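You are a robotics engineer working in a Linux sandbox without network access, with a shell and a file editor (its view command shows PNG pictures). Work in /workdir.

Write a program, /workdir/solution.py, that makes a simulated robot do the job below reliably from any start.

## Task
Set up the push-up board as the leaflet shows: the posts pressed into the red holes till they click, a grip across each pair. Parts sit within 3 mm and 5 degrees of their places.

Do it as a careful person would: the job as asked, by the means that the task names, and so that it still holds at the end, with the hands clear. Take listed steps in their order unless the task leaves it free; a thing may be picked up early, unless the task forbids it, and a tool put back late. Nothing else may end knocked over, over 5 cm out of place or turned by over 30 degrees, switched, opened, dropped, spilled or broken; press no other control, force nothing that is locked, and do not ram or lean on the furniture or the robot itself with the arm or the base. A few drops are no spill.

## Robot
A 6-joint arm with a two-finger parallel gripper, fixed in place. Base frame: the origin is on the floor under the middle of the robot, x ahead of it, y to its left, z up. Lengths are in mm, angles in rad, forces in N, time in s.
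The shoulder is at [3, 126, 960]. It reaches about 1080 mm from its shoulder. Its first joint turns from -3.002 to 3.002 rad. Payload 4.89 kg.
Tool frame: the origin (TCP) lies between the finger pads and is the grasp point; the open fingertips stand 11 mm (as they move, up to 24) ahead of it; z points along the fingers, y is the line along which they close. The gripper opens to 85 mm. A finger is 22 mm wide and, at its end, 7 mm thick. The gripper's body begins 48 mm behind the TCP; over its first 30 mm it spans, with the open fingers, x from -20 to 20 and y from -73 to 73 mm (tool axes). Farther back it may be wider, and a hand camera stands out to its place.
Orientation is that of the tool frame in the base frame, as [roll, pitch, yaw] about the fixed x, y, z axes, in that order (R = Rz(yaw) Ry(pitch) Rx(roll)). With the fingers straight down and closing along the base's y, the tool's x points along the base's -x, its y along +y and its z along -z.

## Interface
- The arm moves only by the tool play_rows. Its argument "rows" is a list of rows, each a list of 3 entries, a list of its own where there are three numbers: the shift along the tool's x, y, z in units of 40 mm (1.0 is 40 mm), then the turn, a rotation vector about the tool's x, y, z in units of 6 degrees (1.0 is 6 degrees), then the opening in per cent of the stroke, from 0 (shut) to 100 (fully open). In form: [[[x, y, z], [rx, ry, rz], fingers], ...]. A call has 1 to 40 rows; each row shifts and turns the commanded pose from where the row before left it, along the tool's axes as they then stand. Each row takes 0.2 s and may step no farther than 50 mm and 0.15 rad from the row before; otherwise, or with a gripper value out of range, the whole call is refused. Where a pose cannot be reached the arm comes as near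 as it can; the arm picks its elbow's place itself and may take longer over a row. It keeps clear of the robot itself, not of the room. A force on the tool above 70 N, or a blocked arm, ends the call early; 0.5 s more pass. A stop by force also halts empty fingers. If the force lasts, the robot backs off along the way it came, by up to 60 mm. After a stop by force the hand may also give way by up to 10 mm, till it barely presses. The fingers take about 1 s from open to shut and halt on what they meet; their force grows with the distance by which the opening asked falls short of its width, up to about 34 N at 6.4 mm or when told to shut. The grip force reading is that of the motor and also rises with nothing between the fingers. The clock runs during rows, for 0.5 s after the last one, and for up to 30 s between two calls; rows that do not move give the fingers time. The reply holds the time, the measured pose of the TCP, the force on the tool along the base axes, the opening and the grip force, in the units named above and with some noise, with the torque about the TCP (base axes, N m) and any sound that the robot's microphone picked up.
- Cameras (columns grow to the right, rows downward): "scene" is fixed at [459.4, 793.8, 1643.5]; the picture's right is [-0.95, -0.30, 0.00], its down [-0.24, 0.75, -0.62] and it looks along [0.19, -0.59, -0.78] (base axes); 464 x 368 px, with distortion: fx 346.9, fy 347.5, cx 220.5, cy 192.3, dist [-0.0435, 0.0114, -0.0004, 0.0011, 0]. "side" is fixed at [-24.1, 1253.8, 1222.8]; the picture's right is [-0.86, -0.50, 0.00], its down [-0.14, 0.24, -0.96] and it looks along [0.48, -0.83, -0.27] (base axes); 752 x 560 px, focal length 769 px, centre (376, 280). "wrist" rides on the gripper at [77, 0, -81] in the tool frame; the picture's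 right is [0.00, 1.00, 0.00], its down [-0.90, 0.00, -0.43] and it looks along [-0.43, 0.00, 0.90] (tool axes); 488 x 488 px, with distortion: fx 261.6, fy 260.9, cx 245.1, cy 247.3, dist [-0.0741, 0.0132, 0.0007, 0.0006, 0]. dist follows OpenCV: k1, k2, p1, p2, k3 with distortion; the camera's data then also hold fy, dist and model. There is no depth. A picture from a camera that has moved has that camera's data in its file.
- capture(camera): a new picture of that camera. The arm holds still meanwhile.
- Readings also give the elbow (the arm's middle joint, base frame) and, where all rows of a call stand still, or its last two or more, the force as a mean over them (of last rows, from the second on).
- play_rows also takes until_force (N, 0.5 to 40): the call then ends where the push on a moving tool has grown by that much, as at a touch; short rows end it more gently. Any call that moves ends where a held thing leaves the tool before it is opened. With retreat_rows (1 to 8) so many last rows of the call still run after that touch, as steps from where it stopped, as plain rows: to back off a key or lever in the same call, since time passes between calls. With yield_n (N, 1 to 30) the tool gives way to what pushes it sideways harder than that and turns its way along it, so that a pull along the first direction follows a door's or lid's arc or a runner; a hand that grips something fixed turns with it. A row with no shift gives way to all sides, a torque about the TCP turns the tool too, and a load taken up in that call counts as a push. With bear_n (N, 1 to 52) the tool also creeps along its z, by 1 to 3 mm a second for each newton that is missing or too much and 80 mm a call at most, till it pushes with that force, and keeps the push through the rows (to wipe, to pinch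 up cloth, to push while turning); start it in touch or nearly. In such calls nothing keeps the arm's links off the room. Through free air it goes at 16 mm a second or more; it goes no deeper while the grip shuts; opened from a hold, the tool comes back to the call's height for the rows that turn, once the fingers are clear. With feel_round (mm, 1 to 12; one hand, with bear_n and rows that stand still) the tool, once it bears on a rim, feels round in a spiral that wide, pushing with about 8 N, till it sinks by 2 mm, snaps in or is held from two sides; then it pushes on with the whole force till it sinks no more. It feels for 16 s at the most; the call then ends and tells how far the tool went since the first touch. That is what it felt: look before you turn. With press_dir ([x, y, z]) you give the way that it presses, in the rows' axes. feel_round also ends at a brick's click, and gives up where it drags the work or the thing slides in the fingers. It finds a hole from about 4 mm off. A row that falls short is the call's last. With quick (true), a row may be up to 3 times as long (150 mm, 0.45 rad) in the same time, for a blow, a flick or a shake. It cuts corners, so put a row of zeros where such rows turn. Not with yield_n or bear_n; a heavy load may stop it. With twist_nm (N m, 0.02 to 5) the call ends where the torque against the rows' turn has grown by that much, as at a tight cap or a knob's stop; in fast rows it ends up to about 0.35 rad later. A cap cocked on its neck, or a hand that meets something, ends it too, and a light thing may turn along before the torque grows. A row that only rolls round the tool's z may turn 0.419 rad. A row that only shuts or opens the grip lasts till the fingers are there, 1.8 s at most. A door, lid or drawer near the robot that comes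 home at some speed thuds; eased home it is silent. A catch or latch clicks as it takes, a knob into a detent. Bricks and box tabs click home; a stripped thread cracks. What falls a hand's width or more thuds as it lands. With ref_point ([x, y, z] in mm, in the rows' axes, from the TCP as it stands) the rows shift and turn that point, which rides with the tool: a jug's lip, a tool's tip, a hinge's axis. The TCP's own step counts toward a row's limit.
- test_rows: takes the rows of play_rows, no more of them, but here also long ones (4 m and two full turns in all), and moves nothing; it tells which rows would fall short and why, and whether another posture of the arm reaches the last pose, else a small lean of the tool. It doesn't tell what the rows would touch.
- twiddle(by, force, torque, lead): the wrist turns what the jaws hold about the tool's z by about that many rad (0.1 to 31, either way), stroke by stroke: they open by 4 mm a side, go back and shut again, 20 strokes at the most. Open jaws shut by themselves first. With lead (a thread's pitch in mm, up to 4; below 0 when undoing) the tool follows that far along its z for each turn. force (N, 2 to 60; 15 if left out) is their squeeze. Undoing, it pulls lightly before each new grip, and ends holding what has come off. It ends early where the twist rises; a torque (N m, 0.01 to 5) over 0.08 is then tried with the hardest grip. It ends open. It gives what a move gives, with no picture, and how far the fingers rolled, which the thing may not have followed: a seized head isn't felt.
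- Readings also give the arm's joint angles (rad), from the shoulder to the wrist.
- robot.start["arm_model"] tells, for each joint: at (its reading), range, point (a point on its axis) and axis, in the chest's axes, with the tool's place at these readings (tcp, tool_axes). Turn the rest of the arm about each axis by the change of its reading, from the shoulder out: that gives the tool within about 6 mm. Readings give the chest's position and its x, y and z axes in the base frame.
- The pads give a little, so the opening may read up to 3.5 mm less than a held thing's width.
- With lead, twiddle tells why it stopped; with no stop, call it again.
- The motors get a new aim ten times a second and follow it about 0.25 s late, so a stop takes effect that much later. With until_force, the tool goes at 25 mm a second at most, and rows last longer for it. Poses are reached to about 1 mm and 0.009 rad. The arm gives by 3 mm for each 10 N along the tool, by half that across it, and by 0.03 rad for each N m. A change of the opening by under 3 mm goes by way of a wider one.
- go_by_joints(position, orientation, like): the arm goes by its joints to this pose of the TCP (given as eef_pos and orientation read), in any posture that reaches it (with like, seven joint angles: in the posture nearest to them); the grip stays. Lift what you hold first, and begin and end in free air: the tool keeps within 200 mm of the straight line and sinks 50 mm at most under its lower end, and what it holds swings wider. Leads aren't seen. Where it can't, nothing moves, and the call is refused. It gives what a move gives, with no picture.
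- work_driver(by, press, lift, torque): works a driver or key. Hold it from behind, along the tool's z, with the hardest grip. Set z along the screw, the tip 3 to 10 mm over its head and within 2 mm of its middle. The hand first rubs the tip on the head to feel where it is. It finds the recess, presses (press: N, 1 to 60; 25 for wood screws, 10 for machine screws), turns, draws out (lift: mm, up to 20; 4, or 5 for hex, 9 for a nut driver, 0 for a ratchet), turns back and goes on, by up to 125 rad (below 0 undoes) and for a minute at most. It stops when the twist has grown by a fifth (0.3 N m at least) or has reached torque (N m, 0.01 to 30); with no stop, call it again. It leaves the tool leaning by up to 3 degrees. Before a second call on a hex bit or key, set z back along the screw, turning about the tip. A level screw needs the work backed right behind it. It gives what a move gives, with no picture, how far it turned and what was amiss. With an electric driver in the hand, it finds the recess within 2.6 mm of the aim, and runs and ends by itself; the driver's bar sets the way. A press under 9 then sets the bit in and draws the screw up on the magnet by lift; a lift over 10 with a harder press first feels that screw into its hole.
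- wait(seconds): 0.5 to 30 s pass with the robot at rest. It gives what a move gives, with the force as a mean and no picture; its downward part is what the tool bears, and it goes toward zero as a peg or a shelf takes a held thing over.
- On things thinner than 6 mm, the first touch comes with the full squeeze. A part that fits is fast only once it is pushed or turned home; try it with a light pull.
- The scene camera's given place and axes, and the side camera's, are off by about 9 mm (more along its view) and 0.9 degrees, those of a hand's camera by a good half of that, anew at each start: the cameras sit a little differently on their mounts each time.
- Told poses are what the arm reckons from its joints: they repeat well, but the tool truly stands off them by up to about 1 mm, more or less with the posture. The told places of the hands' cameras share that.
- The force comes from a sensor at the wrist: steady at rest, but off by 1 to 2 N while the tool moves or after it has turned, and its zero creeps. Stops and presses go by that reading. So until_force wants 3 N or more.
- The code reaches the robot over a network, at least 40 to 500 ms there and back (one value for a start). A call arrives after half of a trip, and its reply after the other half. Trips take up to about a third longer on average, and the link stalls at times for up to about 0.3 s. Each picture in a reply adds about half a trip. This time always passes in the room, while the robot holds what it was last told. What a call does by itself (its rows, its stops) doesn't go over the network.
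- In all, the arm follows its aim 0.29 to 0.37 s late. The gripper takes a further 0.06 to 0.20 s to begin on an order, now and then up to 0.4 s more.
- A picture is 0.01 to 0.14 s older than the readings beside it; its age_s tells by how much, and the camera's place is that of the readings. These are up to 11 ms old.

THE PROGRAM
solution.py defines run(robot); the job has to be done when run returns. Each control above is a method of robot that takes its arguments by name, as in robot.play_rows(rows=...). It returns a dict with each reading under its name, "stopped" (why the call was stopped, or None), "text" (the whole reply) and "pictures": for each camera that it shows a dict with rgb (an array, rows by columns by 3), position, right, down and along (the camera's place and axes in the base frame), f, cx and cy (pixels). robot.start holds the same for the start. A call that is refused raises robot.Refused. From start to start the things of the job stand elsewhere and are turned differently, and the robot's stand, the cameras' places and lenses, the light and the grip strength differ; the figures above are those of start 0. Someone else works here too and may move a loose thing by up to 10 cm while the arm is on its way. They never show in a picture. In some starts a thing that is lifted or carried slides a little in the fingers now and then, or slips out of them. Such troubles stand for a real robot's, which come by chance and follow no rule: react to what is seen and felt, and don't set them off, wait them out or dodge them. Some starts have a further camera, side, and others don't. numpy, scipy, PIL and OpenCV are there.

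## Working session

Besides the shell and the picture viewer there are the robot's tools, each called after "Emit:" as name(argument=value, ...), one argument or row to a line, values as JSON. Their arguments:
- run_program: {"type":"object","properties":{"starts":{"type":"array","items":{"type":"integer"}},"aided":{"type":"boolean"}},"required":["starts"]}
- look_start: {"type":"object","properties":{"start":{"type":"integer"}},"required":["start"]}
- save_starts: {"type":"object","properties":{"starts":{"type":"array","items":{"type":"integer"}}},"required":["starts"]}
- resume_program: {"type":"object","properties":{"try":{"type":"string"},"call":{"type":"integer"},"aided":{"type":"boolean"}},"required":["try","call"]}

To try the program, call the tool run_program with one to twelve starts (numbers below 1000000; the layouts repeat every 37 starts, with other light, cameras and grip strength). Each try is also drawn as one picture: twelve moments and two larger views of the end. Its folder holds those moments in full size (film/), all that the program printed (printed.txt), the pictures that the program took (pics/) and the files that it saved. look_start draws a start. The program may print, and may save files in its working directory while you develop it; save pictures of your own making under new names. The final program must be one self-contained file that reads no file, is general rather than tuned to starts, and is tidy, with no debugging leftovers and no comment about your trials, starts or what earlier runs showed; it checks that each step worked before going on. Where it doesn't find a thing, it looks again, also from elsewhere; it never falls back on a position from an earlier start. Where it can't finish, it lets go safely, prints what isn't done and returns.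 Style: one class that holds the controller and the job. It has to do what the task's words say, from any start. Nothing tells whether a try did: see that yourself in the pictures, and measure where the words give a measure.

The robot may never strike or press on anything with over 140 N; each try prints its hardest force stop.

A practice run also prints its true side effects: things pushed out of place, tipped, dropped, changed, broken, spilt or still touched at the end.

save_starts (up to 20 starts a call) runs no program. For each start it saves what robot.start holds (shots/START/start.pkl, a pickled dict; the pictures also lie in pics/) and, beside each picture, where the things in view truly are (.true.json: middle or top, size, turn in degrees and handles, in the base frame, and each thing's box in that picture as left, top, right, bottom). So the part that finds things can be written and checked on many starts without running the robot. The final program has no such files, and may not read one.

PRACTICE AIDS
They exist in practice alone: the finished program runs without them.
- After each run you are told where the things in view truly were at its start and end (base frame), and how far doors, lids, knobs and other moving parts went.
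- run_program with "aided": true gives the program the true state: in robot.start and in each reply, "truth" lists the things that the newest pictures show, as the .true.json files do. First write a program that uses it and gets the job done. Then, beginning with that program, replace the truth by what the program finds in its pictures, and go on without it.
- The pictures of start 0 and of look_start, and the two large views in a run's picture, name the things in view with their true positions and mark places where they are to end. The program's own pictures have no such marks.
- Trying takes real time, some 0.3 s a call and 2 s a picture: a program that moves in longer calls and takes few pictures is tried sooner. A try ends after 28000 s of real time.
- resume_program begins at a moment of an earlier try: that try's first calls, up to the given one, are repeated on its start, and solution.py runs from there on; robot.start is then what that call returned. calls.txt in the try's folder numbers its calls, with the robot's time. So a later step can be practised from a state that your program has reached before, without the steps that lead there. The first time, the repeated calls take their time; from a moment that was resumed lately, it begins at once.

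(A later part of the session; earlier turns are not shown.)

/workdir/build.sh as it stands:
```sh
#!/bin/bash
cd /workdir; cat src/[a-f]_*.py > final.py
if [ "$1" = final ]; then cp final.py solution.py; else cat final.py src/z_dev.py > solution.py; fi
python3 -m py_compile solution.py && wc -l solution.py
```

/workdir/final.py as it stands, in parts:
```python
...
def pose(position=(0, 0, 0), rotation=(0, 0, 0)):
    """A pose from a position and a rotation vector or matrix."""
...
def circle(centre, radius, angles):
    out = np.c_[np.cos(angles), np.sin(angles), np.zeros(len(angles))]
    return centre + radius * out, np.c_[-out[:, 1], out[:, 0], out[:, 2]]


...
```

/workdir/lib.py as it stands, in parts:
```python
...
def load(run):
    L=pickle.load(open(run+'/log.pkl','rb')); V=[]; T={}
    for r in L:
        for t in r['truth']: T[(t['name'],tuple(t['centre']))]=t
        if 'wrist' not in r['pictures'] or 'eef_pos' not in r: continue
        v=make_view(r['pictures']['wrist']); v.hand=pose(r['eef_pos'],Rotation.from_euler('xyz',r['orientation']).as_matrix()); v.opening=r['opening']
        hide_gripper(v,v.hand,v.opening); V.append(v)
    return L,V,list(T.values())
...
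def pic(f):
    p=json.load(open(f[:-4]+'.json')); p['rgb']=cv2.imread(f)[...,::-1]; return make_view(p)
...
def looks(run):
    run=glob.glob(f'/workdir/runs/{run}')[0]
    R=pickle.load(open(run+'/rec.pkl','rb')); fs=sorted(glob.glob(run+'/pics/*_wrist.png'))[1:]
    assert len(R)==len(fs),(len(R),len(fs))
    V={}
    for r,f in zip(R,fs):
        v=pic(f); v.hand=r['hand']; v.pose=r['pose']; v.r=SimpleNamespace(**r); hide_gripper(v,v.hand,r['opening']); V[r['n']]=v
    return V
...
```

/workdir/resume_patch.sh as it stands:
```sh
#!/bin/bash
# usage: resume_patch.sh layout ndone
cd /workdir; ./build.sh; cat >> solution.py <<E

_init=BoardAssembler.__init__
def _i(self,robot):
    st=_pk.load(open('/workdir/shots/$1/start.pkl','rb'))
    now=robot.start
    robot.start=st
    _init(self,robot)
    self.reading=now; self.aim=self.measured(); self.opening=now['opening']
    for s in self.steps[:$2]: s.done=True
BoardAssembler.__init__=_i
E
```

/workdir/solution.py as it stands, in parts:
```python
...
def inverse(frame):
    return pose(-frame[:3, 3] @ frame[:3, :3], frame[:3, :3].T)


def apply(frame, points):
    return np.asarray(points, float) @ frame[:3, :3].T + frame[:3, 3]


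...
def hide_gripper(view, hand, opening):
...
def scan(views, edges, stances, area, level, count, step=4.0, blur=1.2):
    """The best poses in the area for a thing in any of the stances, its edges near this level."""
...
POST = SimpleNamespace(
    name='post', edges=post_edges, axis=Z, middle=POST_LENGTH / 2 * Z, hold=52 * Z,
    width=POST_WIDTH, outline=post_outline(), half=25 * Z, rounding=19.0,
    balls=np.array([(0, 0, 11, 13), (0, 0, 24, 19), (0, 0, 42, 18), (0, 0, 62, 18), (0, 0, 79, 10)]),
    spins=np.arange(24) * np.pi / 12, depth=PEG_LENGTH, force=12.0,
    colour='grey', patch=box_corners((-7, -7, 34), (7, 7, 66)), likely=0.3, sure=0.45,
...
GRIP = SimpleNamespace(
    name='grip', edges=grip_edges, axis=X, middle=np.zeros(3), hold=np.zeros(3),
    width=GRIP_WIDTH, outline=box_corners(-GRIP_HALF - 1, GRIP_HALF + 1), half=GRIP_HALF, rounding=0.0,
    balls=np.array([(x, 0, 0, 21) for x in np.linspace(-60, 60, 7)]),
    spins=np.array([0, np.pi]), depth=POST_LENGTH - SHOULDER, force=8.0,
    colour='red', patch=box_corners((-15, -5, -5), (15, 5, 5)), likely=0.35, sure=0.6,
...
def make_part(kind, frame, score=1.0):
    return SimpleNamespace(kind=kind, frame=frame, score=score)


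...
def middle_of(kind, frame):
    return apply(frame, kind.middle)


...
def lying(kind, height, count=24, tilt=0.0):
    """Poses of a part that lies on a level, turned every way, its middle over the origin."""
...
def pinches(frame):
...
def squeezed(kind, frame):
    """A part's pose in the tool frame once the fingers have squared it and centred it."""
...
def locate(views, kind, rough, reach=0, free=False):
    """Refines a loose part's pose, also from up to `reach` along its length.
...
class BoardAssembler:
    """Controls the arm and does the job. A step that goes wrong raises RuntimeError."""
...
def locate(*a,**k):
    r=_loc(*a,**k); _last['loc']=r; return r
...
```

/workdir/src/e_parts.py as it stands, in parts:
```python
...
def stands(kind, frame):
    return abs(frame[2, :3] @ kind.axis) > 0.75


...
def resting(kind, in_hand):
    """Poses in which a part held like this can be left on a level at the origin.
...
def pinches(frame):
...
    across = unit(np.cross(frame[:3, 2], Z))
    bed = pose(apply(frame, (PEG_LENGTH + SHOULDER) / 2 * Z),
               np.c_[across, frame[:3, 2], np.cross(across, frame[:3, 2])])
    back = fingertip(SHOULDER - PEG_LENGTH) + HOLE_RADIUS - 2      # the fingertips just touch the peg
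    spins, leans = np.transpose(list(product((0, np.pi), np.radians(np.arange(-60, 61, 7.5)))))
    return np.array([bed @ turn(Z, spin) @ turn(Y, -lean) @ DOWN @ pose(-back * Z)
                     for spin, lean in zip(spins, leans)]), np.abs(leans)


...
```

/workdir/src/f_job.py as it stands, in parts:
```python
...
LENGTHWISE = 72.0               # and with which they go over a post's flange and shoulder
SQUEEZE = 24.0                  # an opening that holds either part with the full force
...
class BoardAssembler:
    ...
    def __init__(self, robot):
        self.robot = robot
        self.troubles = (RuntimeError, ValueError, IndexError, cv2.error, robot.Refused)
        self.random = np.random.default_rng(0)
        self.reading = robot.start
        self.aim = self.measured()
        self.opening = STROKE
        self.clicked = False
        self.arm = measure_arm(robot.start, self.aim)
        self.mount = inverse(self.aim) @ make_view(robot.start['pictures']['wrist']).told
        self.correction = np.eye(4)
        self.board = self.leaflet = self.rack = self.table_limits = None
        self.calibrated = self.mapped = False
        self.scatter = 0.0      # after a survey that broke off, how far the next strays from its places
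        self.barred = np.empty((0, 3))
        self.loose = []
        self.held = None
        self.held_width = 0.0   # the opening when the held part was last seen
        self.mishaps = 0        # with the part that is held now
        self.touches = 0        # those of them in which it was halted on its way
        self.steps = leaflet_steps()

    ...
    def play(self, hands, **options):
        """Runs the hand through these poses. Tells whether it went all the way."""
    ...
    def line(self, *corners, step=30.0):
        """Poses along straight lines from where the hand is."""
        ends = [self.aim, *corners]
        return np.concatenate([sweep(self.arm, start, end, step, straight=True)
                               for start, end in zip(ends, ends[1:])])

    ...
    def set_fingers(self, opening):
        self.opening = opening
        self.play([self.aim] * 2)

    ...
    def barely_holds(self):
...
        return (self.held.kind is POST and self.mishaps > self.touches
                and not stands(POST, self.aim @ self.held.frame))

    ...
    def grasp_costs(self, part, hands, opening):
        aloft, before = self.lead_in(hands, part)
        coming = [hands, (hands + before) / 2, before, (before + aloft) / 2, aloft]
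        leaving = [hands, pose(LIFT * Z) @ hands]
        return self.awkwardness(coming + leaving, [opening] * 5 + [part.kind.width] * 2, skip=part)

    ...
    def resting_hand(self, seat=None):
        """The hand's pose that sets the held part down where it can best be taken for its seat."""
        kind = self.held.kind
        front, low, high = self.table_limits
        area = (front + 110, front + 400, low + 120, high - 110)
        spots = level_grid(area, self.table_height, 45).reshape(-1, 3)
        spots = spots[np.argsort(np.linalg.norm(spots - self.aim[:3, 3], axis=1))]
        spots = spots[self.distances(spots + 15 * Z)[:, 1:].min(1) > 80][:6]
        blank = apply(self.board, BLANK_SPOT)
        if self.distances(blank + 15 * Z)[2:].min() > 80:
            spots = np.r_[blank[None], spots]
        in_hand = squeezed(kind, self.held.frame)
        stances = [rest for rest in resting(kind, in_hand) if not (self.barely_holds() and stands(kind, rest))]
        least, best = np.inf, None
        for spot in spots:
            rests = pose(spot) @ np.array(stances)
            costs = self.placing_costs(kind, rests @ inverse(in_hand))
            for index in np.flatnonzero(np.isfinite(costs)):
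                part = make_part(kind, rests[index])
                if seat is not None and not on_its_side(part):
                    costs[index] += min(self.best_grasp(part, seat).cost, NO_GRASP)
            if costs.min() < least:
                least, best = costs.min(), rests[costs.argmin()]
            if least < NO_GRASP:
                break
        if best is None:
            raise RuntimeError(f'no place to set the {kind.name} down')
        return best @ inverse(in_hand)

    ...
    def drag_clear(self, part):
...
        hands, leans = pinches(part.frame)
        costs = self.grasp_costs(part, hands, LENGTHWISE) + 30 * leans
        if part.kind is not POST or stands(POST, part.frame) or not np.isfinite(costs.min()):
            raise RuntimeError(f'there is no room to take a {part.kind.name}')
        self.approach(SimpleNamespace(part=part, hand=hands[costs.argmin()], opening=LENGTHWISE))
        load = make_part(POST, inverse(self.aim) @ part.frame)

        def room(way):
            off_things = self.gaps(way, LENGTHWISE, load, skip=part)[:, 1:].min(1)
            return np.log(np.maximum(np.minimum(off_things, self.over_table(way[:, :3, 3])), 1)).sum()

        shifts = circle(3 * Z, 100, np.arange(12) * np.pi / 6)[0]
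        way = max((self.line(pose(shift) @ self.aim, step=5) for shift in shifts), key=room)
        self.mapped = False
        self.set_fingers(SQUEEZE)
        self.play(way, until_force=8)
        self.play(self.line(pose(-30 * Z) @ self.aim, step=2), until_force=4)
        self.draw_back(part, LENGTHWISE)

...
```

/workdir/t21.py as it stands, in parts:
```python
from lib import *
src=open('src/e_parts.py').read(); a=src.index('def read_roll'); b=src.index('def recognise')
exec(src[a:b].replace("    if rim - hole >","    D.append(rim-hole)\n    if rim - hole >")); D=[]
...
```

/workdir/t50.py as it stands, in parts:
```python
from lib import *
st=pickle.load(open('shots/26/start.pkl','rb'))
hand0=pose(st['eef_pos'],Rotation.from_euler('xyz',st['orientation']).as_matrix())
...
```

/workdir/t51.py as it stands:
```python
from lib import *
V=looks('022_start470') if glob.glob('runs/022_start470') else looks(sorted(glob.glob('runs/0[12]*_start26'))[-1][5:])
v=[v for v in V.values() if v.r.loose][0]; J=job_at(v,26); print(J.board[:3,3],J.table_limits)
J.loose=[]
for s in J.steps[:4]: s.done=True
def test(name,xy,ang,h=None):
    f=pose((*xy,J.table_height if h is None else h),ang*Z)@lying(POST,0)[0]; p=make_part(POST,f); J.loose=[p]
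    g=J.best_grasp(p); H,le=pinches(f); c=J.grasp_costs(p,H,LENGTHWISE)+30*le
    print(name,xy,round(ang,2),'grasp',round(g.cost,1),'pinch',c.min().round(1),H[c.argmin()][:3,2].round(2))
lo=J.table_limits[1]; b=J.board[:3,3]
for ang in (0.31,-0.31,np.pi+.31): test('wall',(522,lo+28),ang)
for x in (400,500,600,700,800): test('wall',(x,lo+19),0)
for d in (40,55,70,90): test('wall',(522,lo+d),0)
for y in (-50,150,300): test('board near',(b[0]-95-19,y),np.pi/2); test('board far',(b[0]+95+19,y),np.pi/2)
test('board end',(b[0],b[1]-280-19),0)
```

```bash
cd /workdir && python3 - <<'E'
p='src/f_job.py'; s=open(p).read()
s=s.replace("stances = [rest for rest in resting(kind, in_hand) if not (self.barely_holds() and stands(kind, rest))]","stances = [rest for rest in resting(kind, in_hand)\n                   if not (stands(kind, rest) and self.barely_holds())]")
open(p,'w').write(s)
E
sed -i "s/^V=looks.*/V=looks('022_start470') if glob.glob('runs\/022_start470') else looks(sorted(glob.glob('runs\/0[12]*_start26'))[-1][5:])/; s/^J.loose=\[\]/J.loose=[]; J.rack=J.rack if isinstance(J.rack,np.ndarray) else None/" t51.py; python3 t51.py
```

```text
[529.79179119 149.87915005 763.93934653] (np.float64(329.79179118726347), np.float64(-502.1208499484666), np.float64(551.8791500515333))
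wall (522, np.float64(-474.1208499484666)) 0.31 grasp inf pinch 43.0 [ 0.1  -0.49 -0.86]
wall (522, np.float64(-474.1208499484666)) -0.31 grasp inf pinch 48.4 [-0.23 -0.57 -0.79]
wall (522, np.float64(-474.1208499484666)) 3.45 grasp inf pinch 46.2 [ 0.23 -0.57 -0.79]
wall (400, np.float64(-483.1208499484666)) 0 grasp inf pinch 46.1 [-0.05 -0.61 -0.79]
wall (500, np.float64(-483.1208499484666)) 0 grasp inf pinch 46.5 [-0.05 -0.61 -0.79]
wall (600, np.float64(-483.1208499484666)) 0 grasp inf pinch 46.9 [-0.05 -0.61 -0.79]
wall (700, np.float64(-483.1208499484666)) 0 grasp inf pinch 47.2 [-0.05 -0.61 -0.79]
wall (800, np.float64(-483.1208499484666)) 0 grasp inf pinch 47.4 [-0.05 -0.61 -0.79]
wall (522, np.float64(-462.1208499484666)) 0 grasp inf pinch 13.7 [-0.05 -0.38 -0.92]
wall (522, np.float64(-447.1208499484666)) 0 grasp inf pinch 13.8 [-0.05 -0.38 -0.92]
wall (522, np.float64(-432.1208499484666)) 0 grasp inf pinch 9.9 [-0.06 -0.26 -0.96]
wall (522, np.float64(-412.1208499484666)) 0 grasp 21.8 pinch 6.0 [-0.06 -0.13 -0.99]
board near (np.float64(415.79179118726347), -50) 1.57 grasp inf pinch 1.4 [-0.   -0.06 -1.  ]
board far (np.float64(643.7917911872635), -50) 1.57 grasp inf pinch 16.3 [-0.   -0.06 -1.  ]
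board near (np.float64(415.79179118726347), 150) 1.57 grasp inf pinch 0.3 [-0.   -0.06 -1.  ]
board far (np.float64(643.7917911872635), 150) 1.57 grasp inf pinch 0.2 [-0.   -0.06 -1.  ]
board near (np.float64(415.79179118726347), 300) 1.57 grasp inf pinch 1.3 [-0.   -0.06 -1.  ]
board far (np.float64(643.7917911872635), 300) 1.57 grasp inf pinch 0.9 [-0.   -0.06 -1.  ]
board end (np.float64(529.7917911872635), np.float64(-149.12084994846663)) 0 grasp inf pinch 3.0 [-0.06  0.   -1.  ]
```

```bash
cd /workdir && ./resume_patch.sh 26 4 && awk 'length>110' final.py; python3 -m py_compile solution.py
```

```text
1784 solution.py
```

Emit:
resume_program(
  try="038_start655",
  call=133,
)

```text
start 655: the program ran to its end; ended at 680 s after 151 calls; force stops 0; side effects: none; picture: runs/039_start655/film.png
truly, at the start (base frame, mm): handle grip middle [489.0, -340.0, 757.0], turned 142.0 degrees; handle grip middle [679.0, -236.0, 757.0], turned -106.0 degrees; handle post middle [363.0, 536.0, 784.0], turned -64.0 degrees; handle post middle [728.0, 536.0, 757.0], turned 118.0 degrees; handle post middle [377.0, 187.0, 784.0], turned -65.0 degrees; handle post middle [754.0, 361.0, 784.0], turned 102.0 degrees; push-up board middle [530.0, 150.0, 752.0], turned -90.0 degrees; leaflet middle [772.0, 84.0, 873.0], turned -97.0 degrees
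truly, at the end (base frame, mm): handle grip middle [529.0, 393.0, 836.0], turned 180.0 degrees; handle grip middle [530.0, -93.0, 836.0], turned -180.0 degrees; handle post middle [584.0, 393.0, 790.0], turned -79.0 degrees; handle post middle [474.0, -93.0, 790.0], turned -11.0 degrees; handle post middle [584.0, -93.0, 790.0], turned -110.0 degrees; handle post middle [474.0, 393.0, 790.0], turned 63.0 degrees; push-up board middle [529.0, 150.0, 752.0], turned -90.0 degrees; leaflet middle [772.0, 84.0, 873.0], turned -97.0 degrees
truly, parts that move: light switch rocker turns from -7 (shut) to 7 (open) degrees: 7 at the start, 7 to 7 on the way, 7 at the end
the board is set up
```

```bash
cd /workdir && grep -v '^  #.*capture\|^route\|^check_board\|^map_room' runs/039_start655/dev.txt | cut -c1-150 | awk '/find_parts/{p=1} p' | grep -v "^  #.* n[0-9]*  \[.*w8[45]" | sed -n 1,48p
```

```text
find_parts [20.6s] grip [ 680.1 -235.5  755. ] ax[0.27 0.96 0.01] s0.72 | post [ 522.3 -473.7  756.2] ax[ 0.95  0.3  -0.06] s0.61
choose_grasp [0.2s] post [ 522.3 -473.7  756.2] ax[ 0.95  0.3  -0.06] s0.61 cost inf 
  #15 t398.3 n13  [517.9, -439.2, 864.9] F[0.7, -0.1, -3.1] w72.0 g0.0
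check_part [0.0s] post [ 522.8 -475.   756.3] ax[ 0.96  0.29 -0.06] s0.60
  #17 t403.1 n12 {'until_force': 8} [521.8, -458.6, 782.2] F[-0.7, 0.4, 1.3] w72.4 g0.4
check_part [0.0s] post [ 522.7 -474.5  756.7] ax[ 0.95  0.29 -0.06] s0.59
  #19 t405.3 n2  [521.9, -457.7, 784.4] F[-0.3, 4.5, 6.7] w55.3 g28.6
  #20 t406.7 n21 {'until_force': 8} [521.7, -457.3, 784.4] F[0.1, 0.5, -0.1] w55.3 g29.0 stopped in row 3: the force on the tool changed by as much as
  #21 t408.1 n15 {'until_force': 4} [521.7, -457.3, 784.4] F[0.0, -0.4, 1.0] w55.3 g29.5 stopped in row 3: the force on the tool changed by as much as
  #22 t409.8 n2  [521.7, -457.3, 784.4] F[-0.4, -0.1, -0.1] w72.0 g0.1
  #23 t412.0 n7  [517.9, -437.3, 865.2] F[-0.3, -0.3, -0.2] w72.0 g0.1
work_on [29.7s] === near right post done False
find_parts [1.2s] grip [ 680.1 -235.8  754.6] ax[0.27 0.96 0.01] s0.76 | post [ 525.3 -475.1  755.9] ax[ 0.95  0.31 -0.06] s0.56
choose_grasp [0.2s] post [ 525.3 -475.1  755.9] ax[ 0.95  0.31 -0.06] s0.56 cost inf 
  #39 t444.2 n13  [516.6, -432.0, 864.9] F[-0.2, 0.0, 0.5] w72.0 g0.1
check_part [0.0s] post [ 525.4 -475.2  756. ] ax[ 0.95  0.31 -0.06] s0.58
  #41 t449.2 n13 {'until_force': 8} [523.0, -457.1, 780.5] F[0.0, 0.2, 0.1] w72.0 g0.1
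check_part [0.0s] post [ 525.6 -475.8  757.2] ax[ 0.95  0.32 -0.06] s0.52
  #43 t451.4 n2  [523.3, -455.4, 782.9] F[-1.2, 5.1, 5.5] w55.3 g28.3
  #44 t452.8 n21 {'until_force': 8} [523.2, -454.7, 782.6] F[0.1, 0.4, 0.2] w55.3 g28.9 stopped in row 3: the force on the tool changed by as much as 
  #45 t454.1 n15 {'until_force': 4} [523.2, -454.7, 782.6] F[0.5, -0.3, 0.8] w55.3 g28.4 stopped in row 3: the force on the tool changed by as much as
  #46 t455.8 n2  [523.2, -454.6, 782.6] F[0.1, -0.1, -0.3] w72.0 g0.1
  #47 t458.1 n7  [516.7, -431.0, 864.9] F[0.1, -0.3, -0.1] w72.0 g0.1
work_on [6.6s] === near right post done False
find_parts [0.9s] grip [ 680.1 -235.7  755.2] ax[0.27 0.96 0.  ] s0.76 | post [ 527.3 -474.   756.5] ax[ 0.93  0.37 -0.05] s0.56
choose_grasp [0.2s] post [ 527.3 -474.   756.5] ax[ 0.93  0.37 -0.05] s0.56 cost inf 
  #63 t488.8 n13  [516.2, -432.6, 866.2] F[-0.1, -0.2, 0.5] w72.0 g0.1
check_part [0.0s] post [ 527.7 -474.8  756.2] ax[ 0.93  0.37 -0.05] s0.55
  #65 t493.8 n12 {'until_force': 8} [523.2, -455.9, 780.0] F[-0.2, 0.1, 0.2] w72.0 g0.1
check_part [0.0s] post [ 528.1 -475.6  757. ] ax[ 0.93  0.36 -0.05] s0.59
  #67 t496.3 n2  [523.7, -454.2, 782.1] F[-0.1, 7.3, 6.7] w56.0 g28.1
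  #68 t498.0 n21 {'until_force': 8} [524.2, -447.7, 782.2] F[0.2, 0.9, 1.4] w56.0 g27.3 stopped in row 5: the force on the tool changed by as much as 
  #69 t499.4 n15 {'until_force': 4} [523.9, -447.5, 782.2] F[-0.1, 0.0, 0.8] w56.0 g28.0 stopped in row 3: the force on the tool changed by as much as
  #70 t501.0 n2  [523.9, -447.5, 782.2] F[-0.2, 0.0, 0.3] w72.0 g0.1
  #71 t503.3 n7  [516.1, -424.0, 864.9] F[0.2, -0.2, -0.5] w72.0 g0.1
work_on [5.2s] === near right post done False
find_parts [0.9s] grip [ 680.1 -235.6  754.7] ax[0.27 0.96 0.01] s0.74 | post [ 530.8 -469.   755.9] ax[ 0.91  0.41 -0.05] s0.52
choose_grasp [0.2s] post [ 530.8 -469.   755.9] ax[ 0.91  0.41 -0.05] s0.52 cost inf 
  #87 t533.3 n12  [520.7, -434.3, 867.5] F[0.7, -0.2, -0.2] w72.0 g0.1
check_part [0.0s] post [ 530.8 -468.8  755.5] ax[ 0.91  0.42 -0.05] s0.56
  #89 t538.2 n12 {'until_force': 8} [526.6, -454.6, 781.5] F[-1.1, 0.0, 1.1] w72.0 g0.5
check_part [0.0s] post [ 530.6 -469.4  756.9] ax[ 0.91  0.41 -0.05] s0.57
  #91 t541.0 n2  [527.1, -452.6, 782.9] F[-0.6, 5.6, 6.1] w55.6 g27.6
  #92 t546.1 n21 {'until_force': 8} [527.3, -355.8, 783.0] F[-0.3, -0.5, 0.1] w55.6 g27.3
  #93 t547.5 n15 {'until_force': 4} [527.4, -355.6, 783.0] F[0.2, 0.3, 1.1] w55.6 g27.0 stopped in row 3: the force on the tool changed by as much as 
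  #94 t549.1 n2  [527.4, -355.7, 783.0] F[0.1, 0.2, -0.2] w72.4 g0.1
  #95 t551.5 n7  [520.4, -336.8, 865.1] F[0.1, 0.5, -0.1] w72.4 g0.1
work_on [4.7s] === near right post done False
```

```bash
cd /workdir && python3 - <<'E'
p='src/f_job.py'; s=open(p).read()
def rep(a,b):
    global s
    assert s.count(a)==1,(a,s.count(a)); s=s.replace(a,b)
rep("""        shifts = circle(3 * Z, 100, np.arange(12) * np.pi / 6)[0]
        way = max((self.line(pose(shift) @ self.aim, step=5) for shift in shifts), key=room)
        self.mapped = False
        self.set_fingers(SQUEEZE)
        self.play(way, until_force=8)
""","""        self.mapped = False
        self.set_fingers(SQUEEZE)
        self.play([pose(3 * Z) @ self.aim] * 2)
        shifts = circle(np.zeros(3), 110, np.arange(12) * np.pi / 6)[0]
        ways = [self.line(pose(shift) @ self.aim, step=5) for shift in shifts]
        self.play(max(ways, key=room), until_force=8)
""")
open(p,'w').write(s)
p='src/e_parts.py'; s=open(p).read()
rep("HOLE_RADIUS - 2      #","HOLE_RADIUS - 1      #")
open(p,'w').write(s)
E
./resume_patch.sh 26 4
```

```text
1785 solution.py
```

Emit:
resume_program(
  try="038_start655",
  call=133,
)

```text
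start 655: the program ran to its end; ended at 591 s after 98 calls; force stops 0; side effects: none; picture: runs/040_start655/film.png
truly, at the start (base frame, mm): handle grip middle [489.0, -340.0, 757.0], turned 142.0 degrees; handle grip middle [679.0, -236.0, 757.0], turned -106.0 degrees; handle post middle [363.0, 536.0, 784.0], turned -64.0 degrees; handle post middle [728.0, 536.0, 757.0], turned 118.0 degrees; handle post middle [377.0, 187.0, 784.0], turned -65.0 degrees; handle post middle [754.0, 361.0, 784.0], turned 102.0 degrees; push-up board middle [530.0, 150.0, 752.0], turned -90.0 degrees; leaflet middle [772.0, 84.0, 873.0], turned -97.0 degrees
truly, at the end (base frame, mm): handle grip middle [529.0, 393.0, 836.0], turned 180.0 degrees; handle grip middle [530.0, -93.0, 836.0], turned 0.0 degrees; handle post middle [584.0, 393.0, 790.0], turned -79.0 degrees; handle post middle [475.0, -93.0, 790.0], turned 20.0 degrees; handle post middle [585.0, -93.0, 790.0], turned -110.0 degrees; handle post middle [474.0, 393.0, 790.0], turned 63.0 degrees; push-up board middle [529.0, 150.0, 752.0], turned -90.0 degrees; leaflet middle [772.0, 84.0, 873.0], turned -97.0 degrees
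truly, parts that move: light switch rocker turns from -7 (shut) to 7 (open) degrees: 7 at the start, 7 to 7 on the way, 7 at the end
right grip: the fingers met something on their way to the grip
the board is set up
```

```bash
cd /workdir && grep -v '^  #.*capture\|^route\|^check_board\|^map_room' runs/040_start655/dev.txt | cut -c1-130 | awk '/find_parts/{p=1} p' | grep -v "^  #.* n[0-9]*  \[.*w8[45]" | sed -n 1,18p; grep -c . runs/040_start655/dev.txt; grep '^work_on\|^!!' runs/040_start655/dev.txt
```

```text
find_parts [21.2s] grip [ 680.1 -235.6  755.5] ax[0.27 0.96 0.01] s0.74 | post [ 522.1 -473.9  756.7] ax[ 0.95  0.29 -0.06] s0.61
choose_grasp [0.2s] post [ 522.1 -473.9  756.7] ax[ 0.95  0.29 -0.06] s0.61 cost inf 
  #15 t398.5 n13  [518.1, -438.1, 865.4] F[0.9, 0.1, -2.8] w72.0 g0.1
check_part [0.0s] post [ 522.7 -475.3  756.3] ax[ 0.96  0.29 -0.06] s0.60
  #17 t403.3 n12 {'until_force': 8} [521.7, -459.2, 782.8] F[-0.3, 0.3, 0.4] w72.0 g0.0
check_part [0.0s] post [ 522.5 -473.9  756.6] ax[ 0.95  0.3  -0.06] s0.58
  #19 t405.6 n2  [521.9, -458.7, 785.1] F[1.8, 3.5, 5.4] w55.3 g29.0
  #20 t406.9 n2  [521.7, -458.8, 785.1] F[0.7, 3.0, 0.2] w55.3 g29.0
  #21 t412.4 n23 {'until_force': 8} [465.9, -363.1, 786.3] F[0.0, 0.0, -0.1] w55.3 g28.5
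  #22 t413.7 n15 {'until_force': 4} [465.6, -363.5, 784.9] F[-0.1, -0.1, 0.4] w55.3 g28.8 stopped in row 3: the force on the tool 
  #23 t415.4 n2  [465.6, -363.5, 784.9] F[0.0, 0.4, -0.2] w72.0 g0.1
  #24 t417.6 n7  [461.7, -343.6, 866.5] F[0.1, 0.2, -0.7] w72.0 g0.0
work_on [29.9s] === near right post done False
find_parts [13.2s] grip [ 680.2 -235.4  755.8] ax[0.27 0.96 0.  ] s0.75 | post [ 467.8 -379.   757.1] ax[ 0.95  0.31 -0.06] s0.60
choose_grasp [0.5s] post [ 467.8 -379.   757.1] ax[ 0.95  0.31 -0.06] s0.60 cost 52 open 56.0 pointing [-0.79 -0.25 -0.56]
  #40 t460.0 n9  [520.6, -362.6, 862.3] F[1.8, -2.2, -0.6] w56.0 g0.2
check_part [0.0s] post [ 467.5 -378.1  756.5] ax[ 0.95  0.31 -0.06] s0.57
  #42 t465.9 n15 {'until_force': 8} [487.6, -370.8, 765.1] F[0.0, -1.0, -0.1] w56.0 g0.1
164
work_on [29.9s] === near right post done False
work_on [18.5s] === near right post done True
!! right grip: the fingers met something on their way to the grip 
work_on [13.9s] === right grip done True
```

```bash
cd /workdir && cat > t52.py <<'E'
from lib import *
V=looks('040_start655'); v0=[v for v in V.values() if v.r.loose][0]; r=v0.r
st=pickle.load(open('shots/26/start.pkl','rb'))
told0=pic(sorted(glob.glob('runs/040_start655/pics/*_wrist.png'))[1:][list(V).index(r.n)]).told
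mount=inverse(v0.hand)@told0; corr=inverse(told0)@v0.pose
v=pic('runs/038_start655/pics/140_wrist.png'); v.hand=v.told@inverse(mount); v.pose=v.told@corr; hide_gripper(v,v.hand,56)
ro=scan([v],POST.edges,lying(POST,r.board[2,3]),(440,540,100,200),r.board[2,3]+17,3)
p=max((locate([v],POST,x,6) for x in ro),key=lambda p:p.score); print(p.score,middle_of(POST,p.frame),p.frame[:3,2])
w=pic('runs/038_start655/pics/142_wrist.png'); h=w.told@inverse(mount)
held=squeezed(POST,inverse(h)@p.frame); print(apply(held,POST.hold),held[:3,2])
pickle.dump(dict(board=r.board,leaflet=r.leaflet,rack=r.rack,limits=r.limits,corr=corr,held=held,grip=[f for k,f in r.loose if k=='grip'][0]),open('inj.pkl','wb'))
E
python3 t52.py && ./resume_patch.sh 26 4 && cat >> solution.py <<'E'
def _fb(self):
    d=_pk.load(open('/workdir/inj.pkl','rb'))
    self.board,self.leaflet,self.rack,self.table_limits,self.correction=d['board'],d['leaflet'],d['rack'],d['limits'],d['corr']
    self.calibrated=self.mapped=True; self.loose=[make_part(GRIP,d['grip'])]
    self.held=make_part(POST,d['held']); self.mishaps=1; self.opening=SQUEEZE
BoardAssembler.find_board=_fb
E
```

```text
0.58737803533952 [487.60456047 150.32614649 780.60504813] [ 0.9983709  -0.00048081 -0.05705537]
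[ 1.33216215  0.         16.16982346] [-0.70677983  0.         -0.70743358]
1785 solution.py
```

Emit:
resume_program(
  try="038_start655",
  call=118,
)

```text
start 655: the program ran to its end; ended at 449 s after 58 calls; force stops 0; side effects: none; picture: runs/041_start655/film.png
truly, at the start (base frame, mm): handle grip middle [489.0, -340.0, 757.0], turned 142.0 degrees; handle grip middle [679.0, -236.0, 757.0], turned -106.0 degrees; handle post middle [363.0, 536.0, 784.0], turned -64.0 degrees; handle post middle [728.0, 536.0, 757.0], turned 118.0 degrees; handle post middle [377.0, 187.0, 784.0], turned -65.0 degrees; handle post middle [754.0, 361.0, 784.0], turned 102.0 degrees; push-up board middle [530.0, 150.0, 752.0], turned -90.0 degrees; leaflet middle [772.0, 84.0, 873.0], turned -97.0 degrees
truly, at the end (base frame, mm): handle grip middle [529.0, 393.0, 836.0], turned 180.0 degrees; handle grip middle [529.0, -93.0, 836.0], turned 180.0 degrees; handle post middle [584.0, 393.0, 790.0], turned -79.0 degrees; handle post middle [474.0, -93.0, 790.0], turned 43.0 degrees; handle post middle [584.0, -93.0, 790.0], turned -110.0 degrees; handle post middle [474.0, 393.0, 790.0], turned 63.0 degrees; push-up board middle [529.0, 150.0, 752.0], turned -90.0 degrees; leaflet middle [772.0, 84.0, 873.0], turned -97.0 degrees
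truly, parts that move: light switch rocker turns from -7 (shut) to 7 (open) degrees: 7 at the start, 7 to 7 on the way, 7 at the end
the board is set up
```

```bash
cd /workdir && grep -v '^  #.*capture\|^route\|^check_board\|^map_room' runs/041_start655/dev.txt | cut -c1-130 | grep -v "^  #.* n[0-9]*  \[.*w8[45]" | sed -n 1,16p; grep '^work_on\|^!!' runs/041_start655/dev.txt
```

```text
check_held [1.3s] post [ 0.7 -1.4 36.9] ax[-0.82  0.03 -0.57] s0.49
resting_hand [7.0s] [513.5 150.  810.3] rv[  -0. -142.   -0.]
  #2 t329.7 n1 {'until_force': 6} [532.0, 83.0, 825.3] F[-0.1, 0.1, 0.0] w30.8 g17.1
  #3 t333.6 n7 {'until_force': 6} [513.6, 150.4, 832.4] F[0.0, -0.2, -1.4] w30.8 g16.7
  #4 t336.4 n12 {'until_force': 4} [513.9, 149.8, 810.7] F[0.4, 0.1, 1.2] w30.8 g17.0 stopped in row 10: the force on the tool cha
  #5 t337.9 n2  [513.8, 149.8, 810.7] F[0.1, 0.1, 0.7] w44.8 g0.0
  #6 t339.8 n5  [537.7, 150.5, 863.5] F[0.0, 0.3, -0.1] w44.8 g0.1
work_on [8.4s] === near right post done False
find_parts [1.2s] grip [ 680.2 -235.6  755. ] ax[0.27 0.96 0.01] s0.74 | post [491.6 143.9 781.3] ax[ 1.    0.07 -0.06] s0.66
choose_grasp [0.4s] post [491.6 143.9 781.3] ax[ 1.    0.07 -0.06] s0.66 cost 57 open 56.0 pointing [-0.75 -0.05 -0.66]
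  #22 t371.8 n12  [541.1, 147.5, 861.8] F[0.0, -0.2, 0.4] w56.9 g0.1
check_part [0.0s] post [491.8 143.7 780.6] ax[ 1.    0.07 -0.06] s0.60
  #24 t376.6 n11 {'until_force': 8} [513.2, 144.7, 791.4] F[0.2, 0.4, 0.6] w56.9 g0.1
check_part [0.0s] post [491.8 143.7 779.9] ax[ 1.    0.07 -0.06] s0.53
  #26 t378.8 n2  [512.0, 144.2, 791.8] F[0.2, 0.4, 0.4] w35.3 g29.0
take [0.1s] held post [ 4.6  0.  23. ] ax[-0.71  0.   -0.7 ] s1.00
work_on [8.4s] === near right post done False
work_on [7.3s] === near right post done True
work_on [3.4s] === right grip done True
```

```bash
cd /workdir && rm -rf src_v6 && cp -r src src_v6 && ./build.sh final && md5sum solution.py && python3 - <<'E'
import ast,re,collections
s=open('solution.py').read(); t=ast.parse(s)
names=collections.Counter(re.findall(r'[A-Za-z_]\w*',s))
defs=[n.name for n in ast.walk(t) if isinstance(n,(ast.FunctionDef,ast.ClassDef))]
defs+=[n.id for n in ast.walk(t) if isinstance(n,ast.Name) and isinstance(n.ctx,ast.Store)]
print([d for d in set(defs) if names[d]<2], max(len(l) for l in s.split('\n')))
print(re.findall(r'open\(|pickle|truth|start\d|trial|debug|TODO|_pk|inj',s))
E
diff solution_v5_48tries.py solution.py | grep '^>' | cut -c3-; tail -4 solution.py
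```

```text
1711 solution.py
5dbfad99e64b27a7d646c68ac2cd41e7  solution.py
['__init__'] 110
[]
def pinches(frame):
    """Poses of the hand that hold a lying post between its flange and its shoulder, and their leans."""
    across = unit(np.cross(frame[:3, 2], Z))
    bed = pose(apply(frame, (PEG_LENGTH + SHOULDER) / 2 * Z),
               np.c_[across, frame[:3, 2], np.cross(across, frame[:3, 2])])
    back = fingertip(SHOULDER - PEG_LENGTH) + HOLE_RADIUS - 1      # the fingertips just touch the peg
    spins, leans = np.transpose(list(product((0, np.pi), np.radians(np.arange(-60, 61, 7.5)))))
    return np.array([bed @ turn(Z, spin) @ turn(Y, -lean) @ DOWN @ pose(-back * Z)
                     for spin, lean in zip(spins, leans)]), np.abs(leans)


LENGTHWISE = 72.0               # and with which they go over a post's flange and shoulder
    def barely_holds(self):
        """Whether a post has slid while it lay crosswise, and so may hang from the fingertips."""
        return (self.held.kind is POST and self.mishaps > self.touches
                and not stands(POST, self.aim @ self.held.frame))

            if abs(self.reading['opening'] - self.held_width) > 0.9:
                raise RuntimeError(f'the {self.held.kind.name} has slid in the fingers')
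        stances = [rest for rest in resting(kind, in_hand)
                   if not (stands(kind, rest) and self.barely_holds())]
            rests = pose(spot) @ np.array(stances)
    def approach(self, grasp):
        """Brings the open fingers round a part, looking at it on the way."""

    def take(self, grasp):
        part, kind = grasp.part, grasp.part.kind
        self.approach(grasp)
    def draw_back(self, part, opening):
        self.set_fingers(opening)
        aloft, before = self.lead_in(self.aim[None], part)
        self.follow(self.line(before[0], aloft[0], step=15))

        self.draw_back(part, NARROW)
    def drag_clear(self, part):
        """Pinches a lying post lengthwise where the fingers can't go round it, and draws it into the open."""
        hands, leans = pinches(part.frame)
        costs = self.grasp_costs(part, hands, LENGTHWISE) + 30 * leans
        if part.kind is not POST or stands(POST, part.frame) or not np.isfinite(costs.min()):
            raise RuntimeError(f'there is no room to take a {part.kind.name}')
        self.approach(SimpleNamespace(part=part, hand=hands[costs.argmin()], opening=LENGTHWISE))
        load = make_part(POST, inverse(self.aim) @ part.frame)

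        def room(way):
            off_things = self.gaps(way, LENGTHWISE, load, skip=part)[:, 1:].min(1)
            return np.log(np.maximum(np.minimum(off_things, self.over_table(way[:, :3, 3])), 1)).sum()

        self.mapped = False
        self.set_fingers(SQUEEZE)
        self.play([pose(3 * Z) @ self.aim] * 2)
        shifts = circle(np.zeros(3), 110, np.arange(12) * np.pi / 6)[0]
        ways = [self.line(pose(shift) @ self.aim, step=5) for shift in shifts]
        self.play(max(ways, key=room), until_force=8)
        self.play(self.line(pose(-30 * Z) @ self.aim, step=2), until_force=4)
        self.draw_back(part, LENGTHWISE)

        """Which part to take for a step and how; the cost is infinite where there is no room.
                break
        return grasp
            if not np.isfinite(grasp.cost):
                self.drag_clear(grasp.part)
                return
            unsure = self.mishaps > 2 or self.barely_holds()
            if unsure or not np.isfinite(self.best_placing(kind, self.held.frame, seat)[0]):
                self.mapped &= not unsure


def run(robot):
    BoardAssembler(robot).run()
```

```bash
cd /workdir && python3 - <<'E'
p='src/f_job.py'; s=open(p).read()
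a="""        hands, leans = pinches(part.frame)
        costs = self.grasp_costs(part, hands, LENGTHWISE) + 30 * leans
        if part.kind is not POST or stands(POST, part.frame) or not np.isfinite(costs.min()):
            raise RuntimeError(f'there is no room to take a {part.kind.name}')
"""
b="""        if part.kind is not POST or stands(POST, part.frame):
            raise RuntimeError(f'there is no room to take a {part.kind.name}')
        hands, leans = pinches(part.frame)
        costs = self.grasp_costs(part, hands, LENGTHWISE) + 30 * leans
        if not np.isfinite(costs.min()):
            raise RuntimeError('there is no room to draw a post clear')
"""
assert s.count(a)==1; open(p,'w').write(s.replace(a,b))
E
rm -rf src_v6 && cp -r src src_v6 && ./build.sh final && md5sum solution.py && python3 -c "print([(s,s%37) for s in (700,701,702,703,704,705,714,729,751,766,788,803)])"
```

```text
1713 solution.py
1881d98478af94903086fd1a3b2f78a9  solution.py
[(700, 34), (701, 35), (702, 36), (703, 0), (704, 1), (705, 2), (714, 11), (729, 26), (751, 11), (766, 26), (788, 11), (803, 26)]
```

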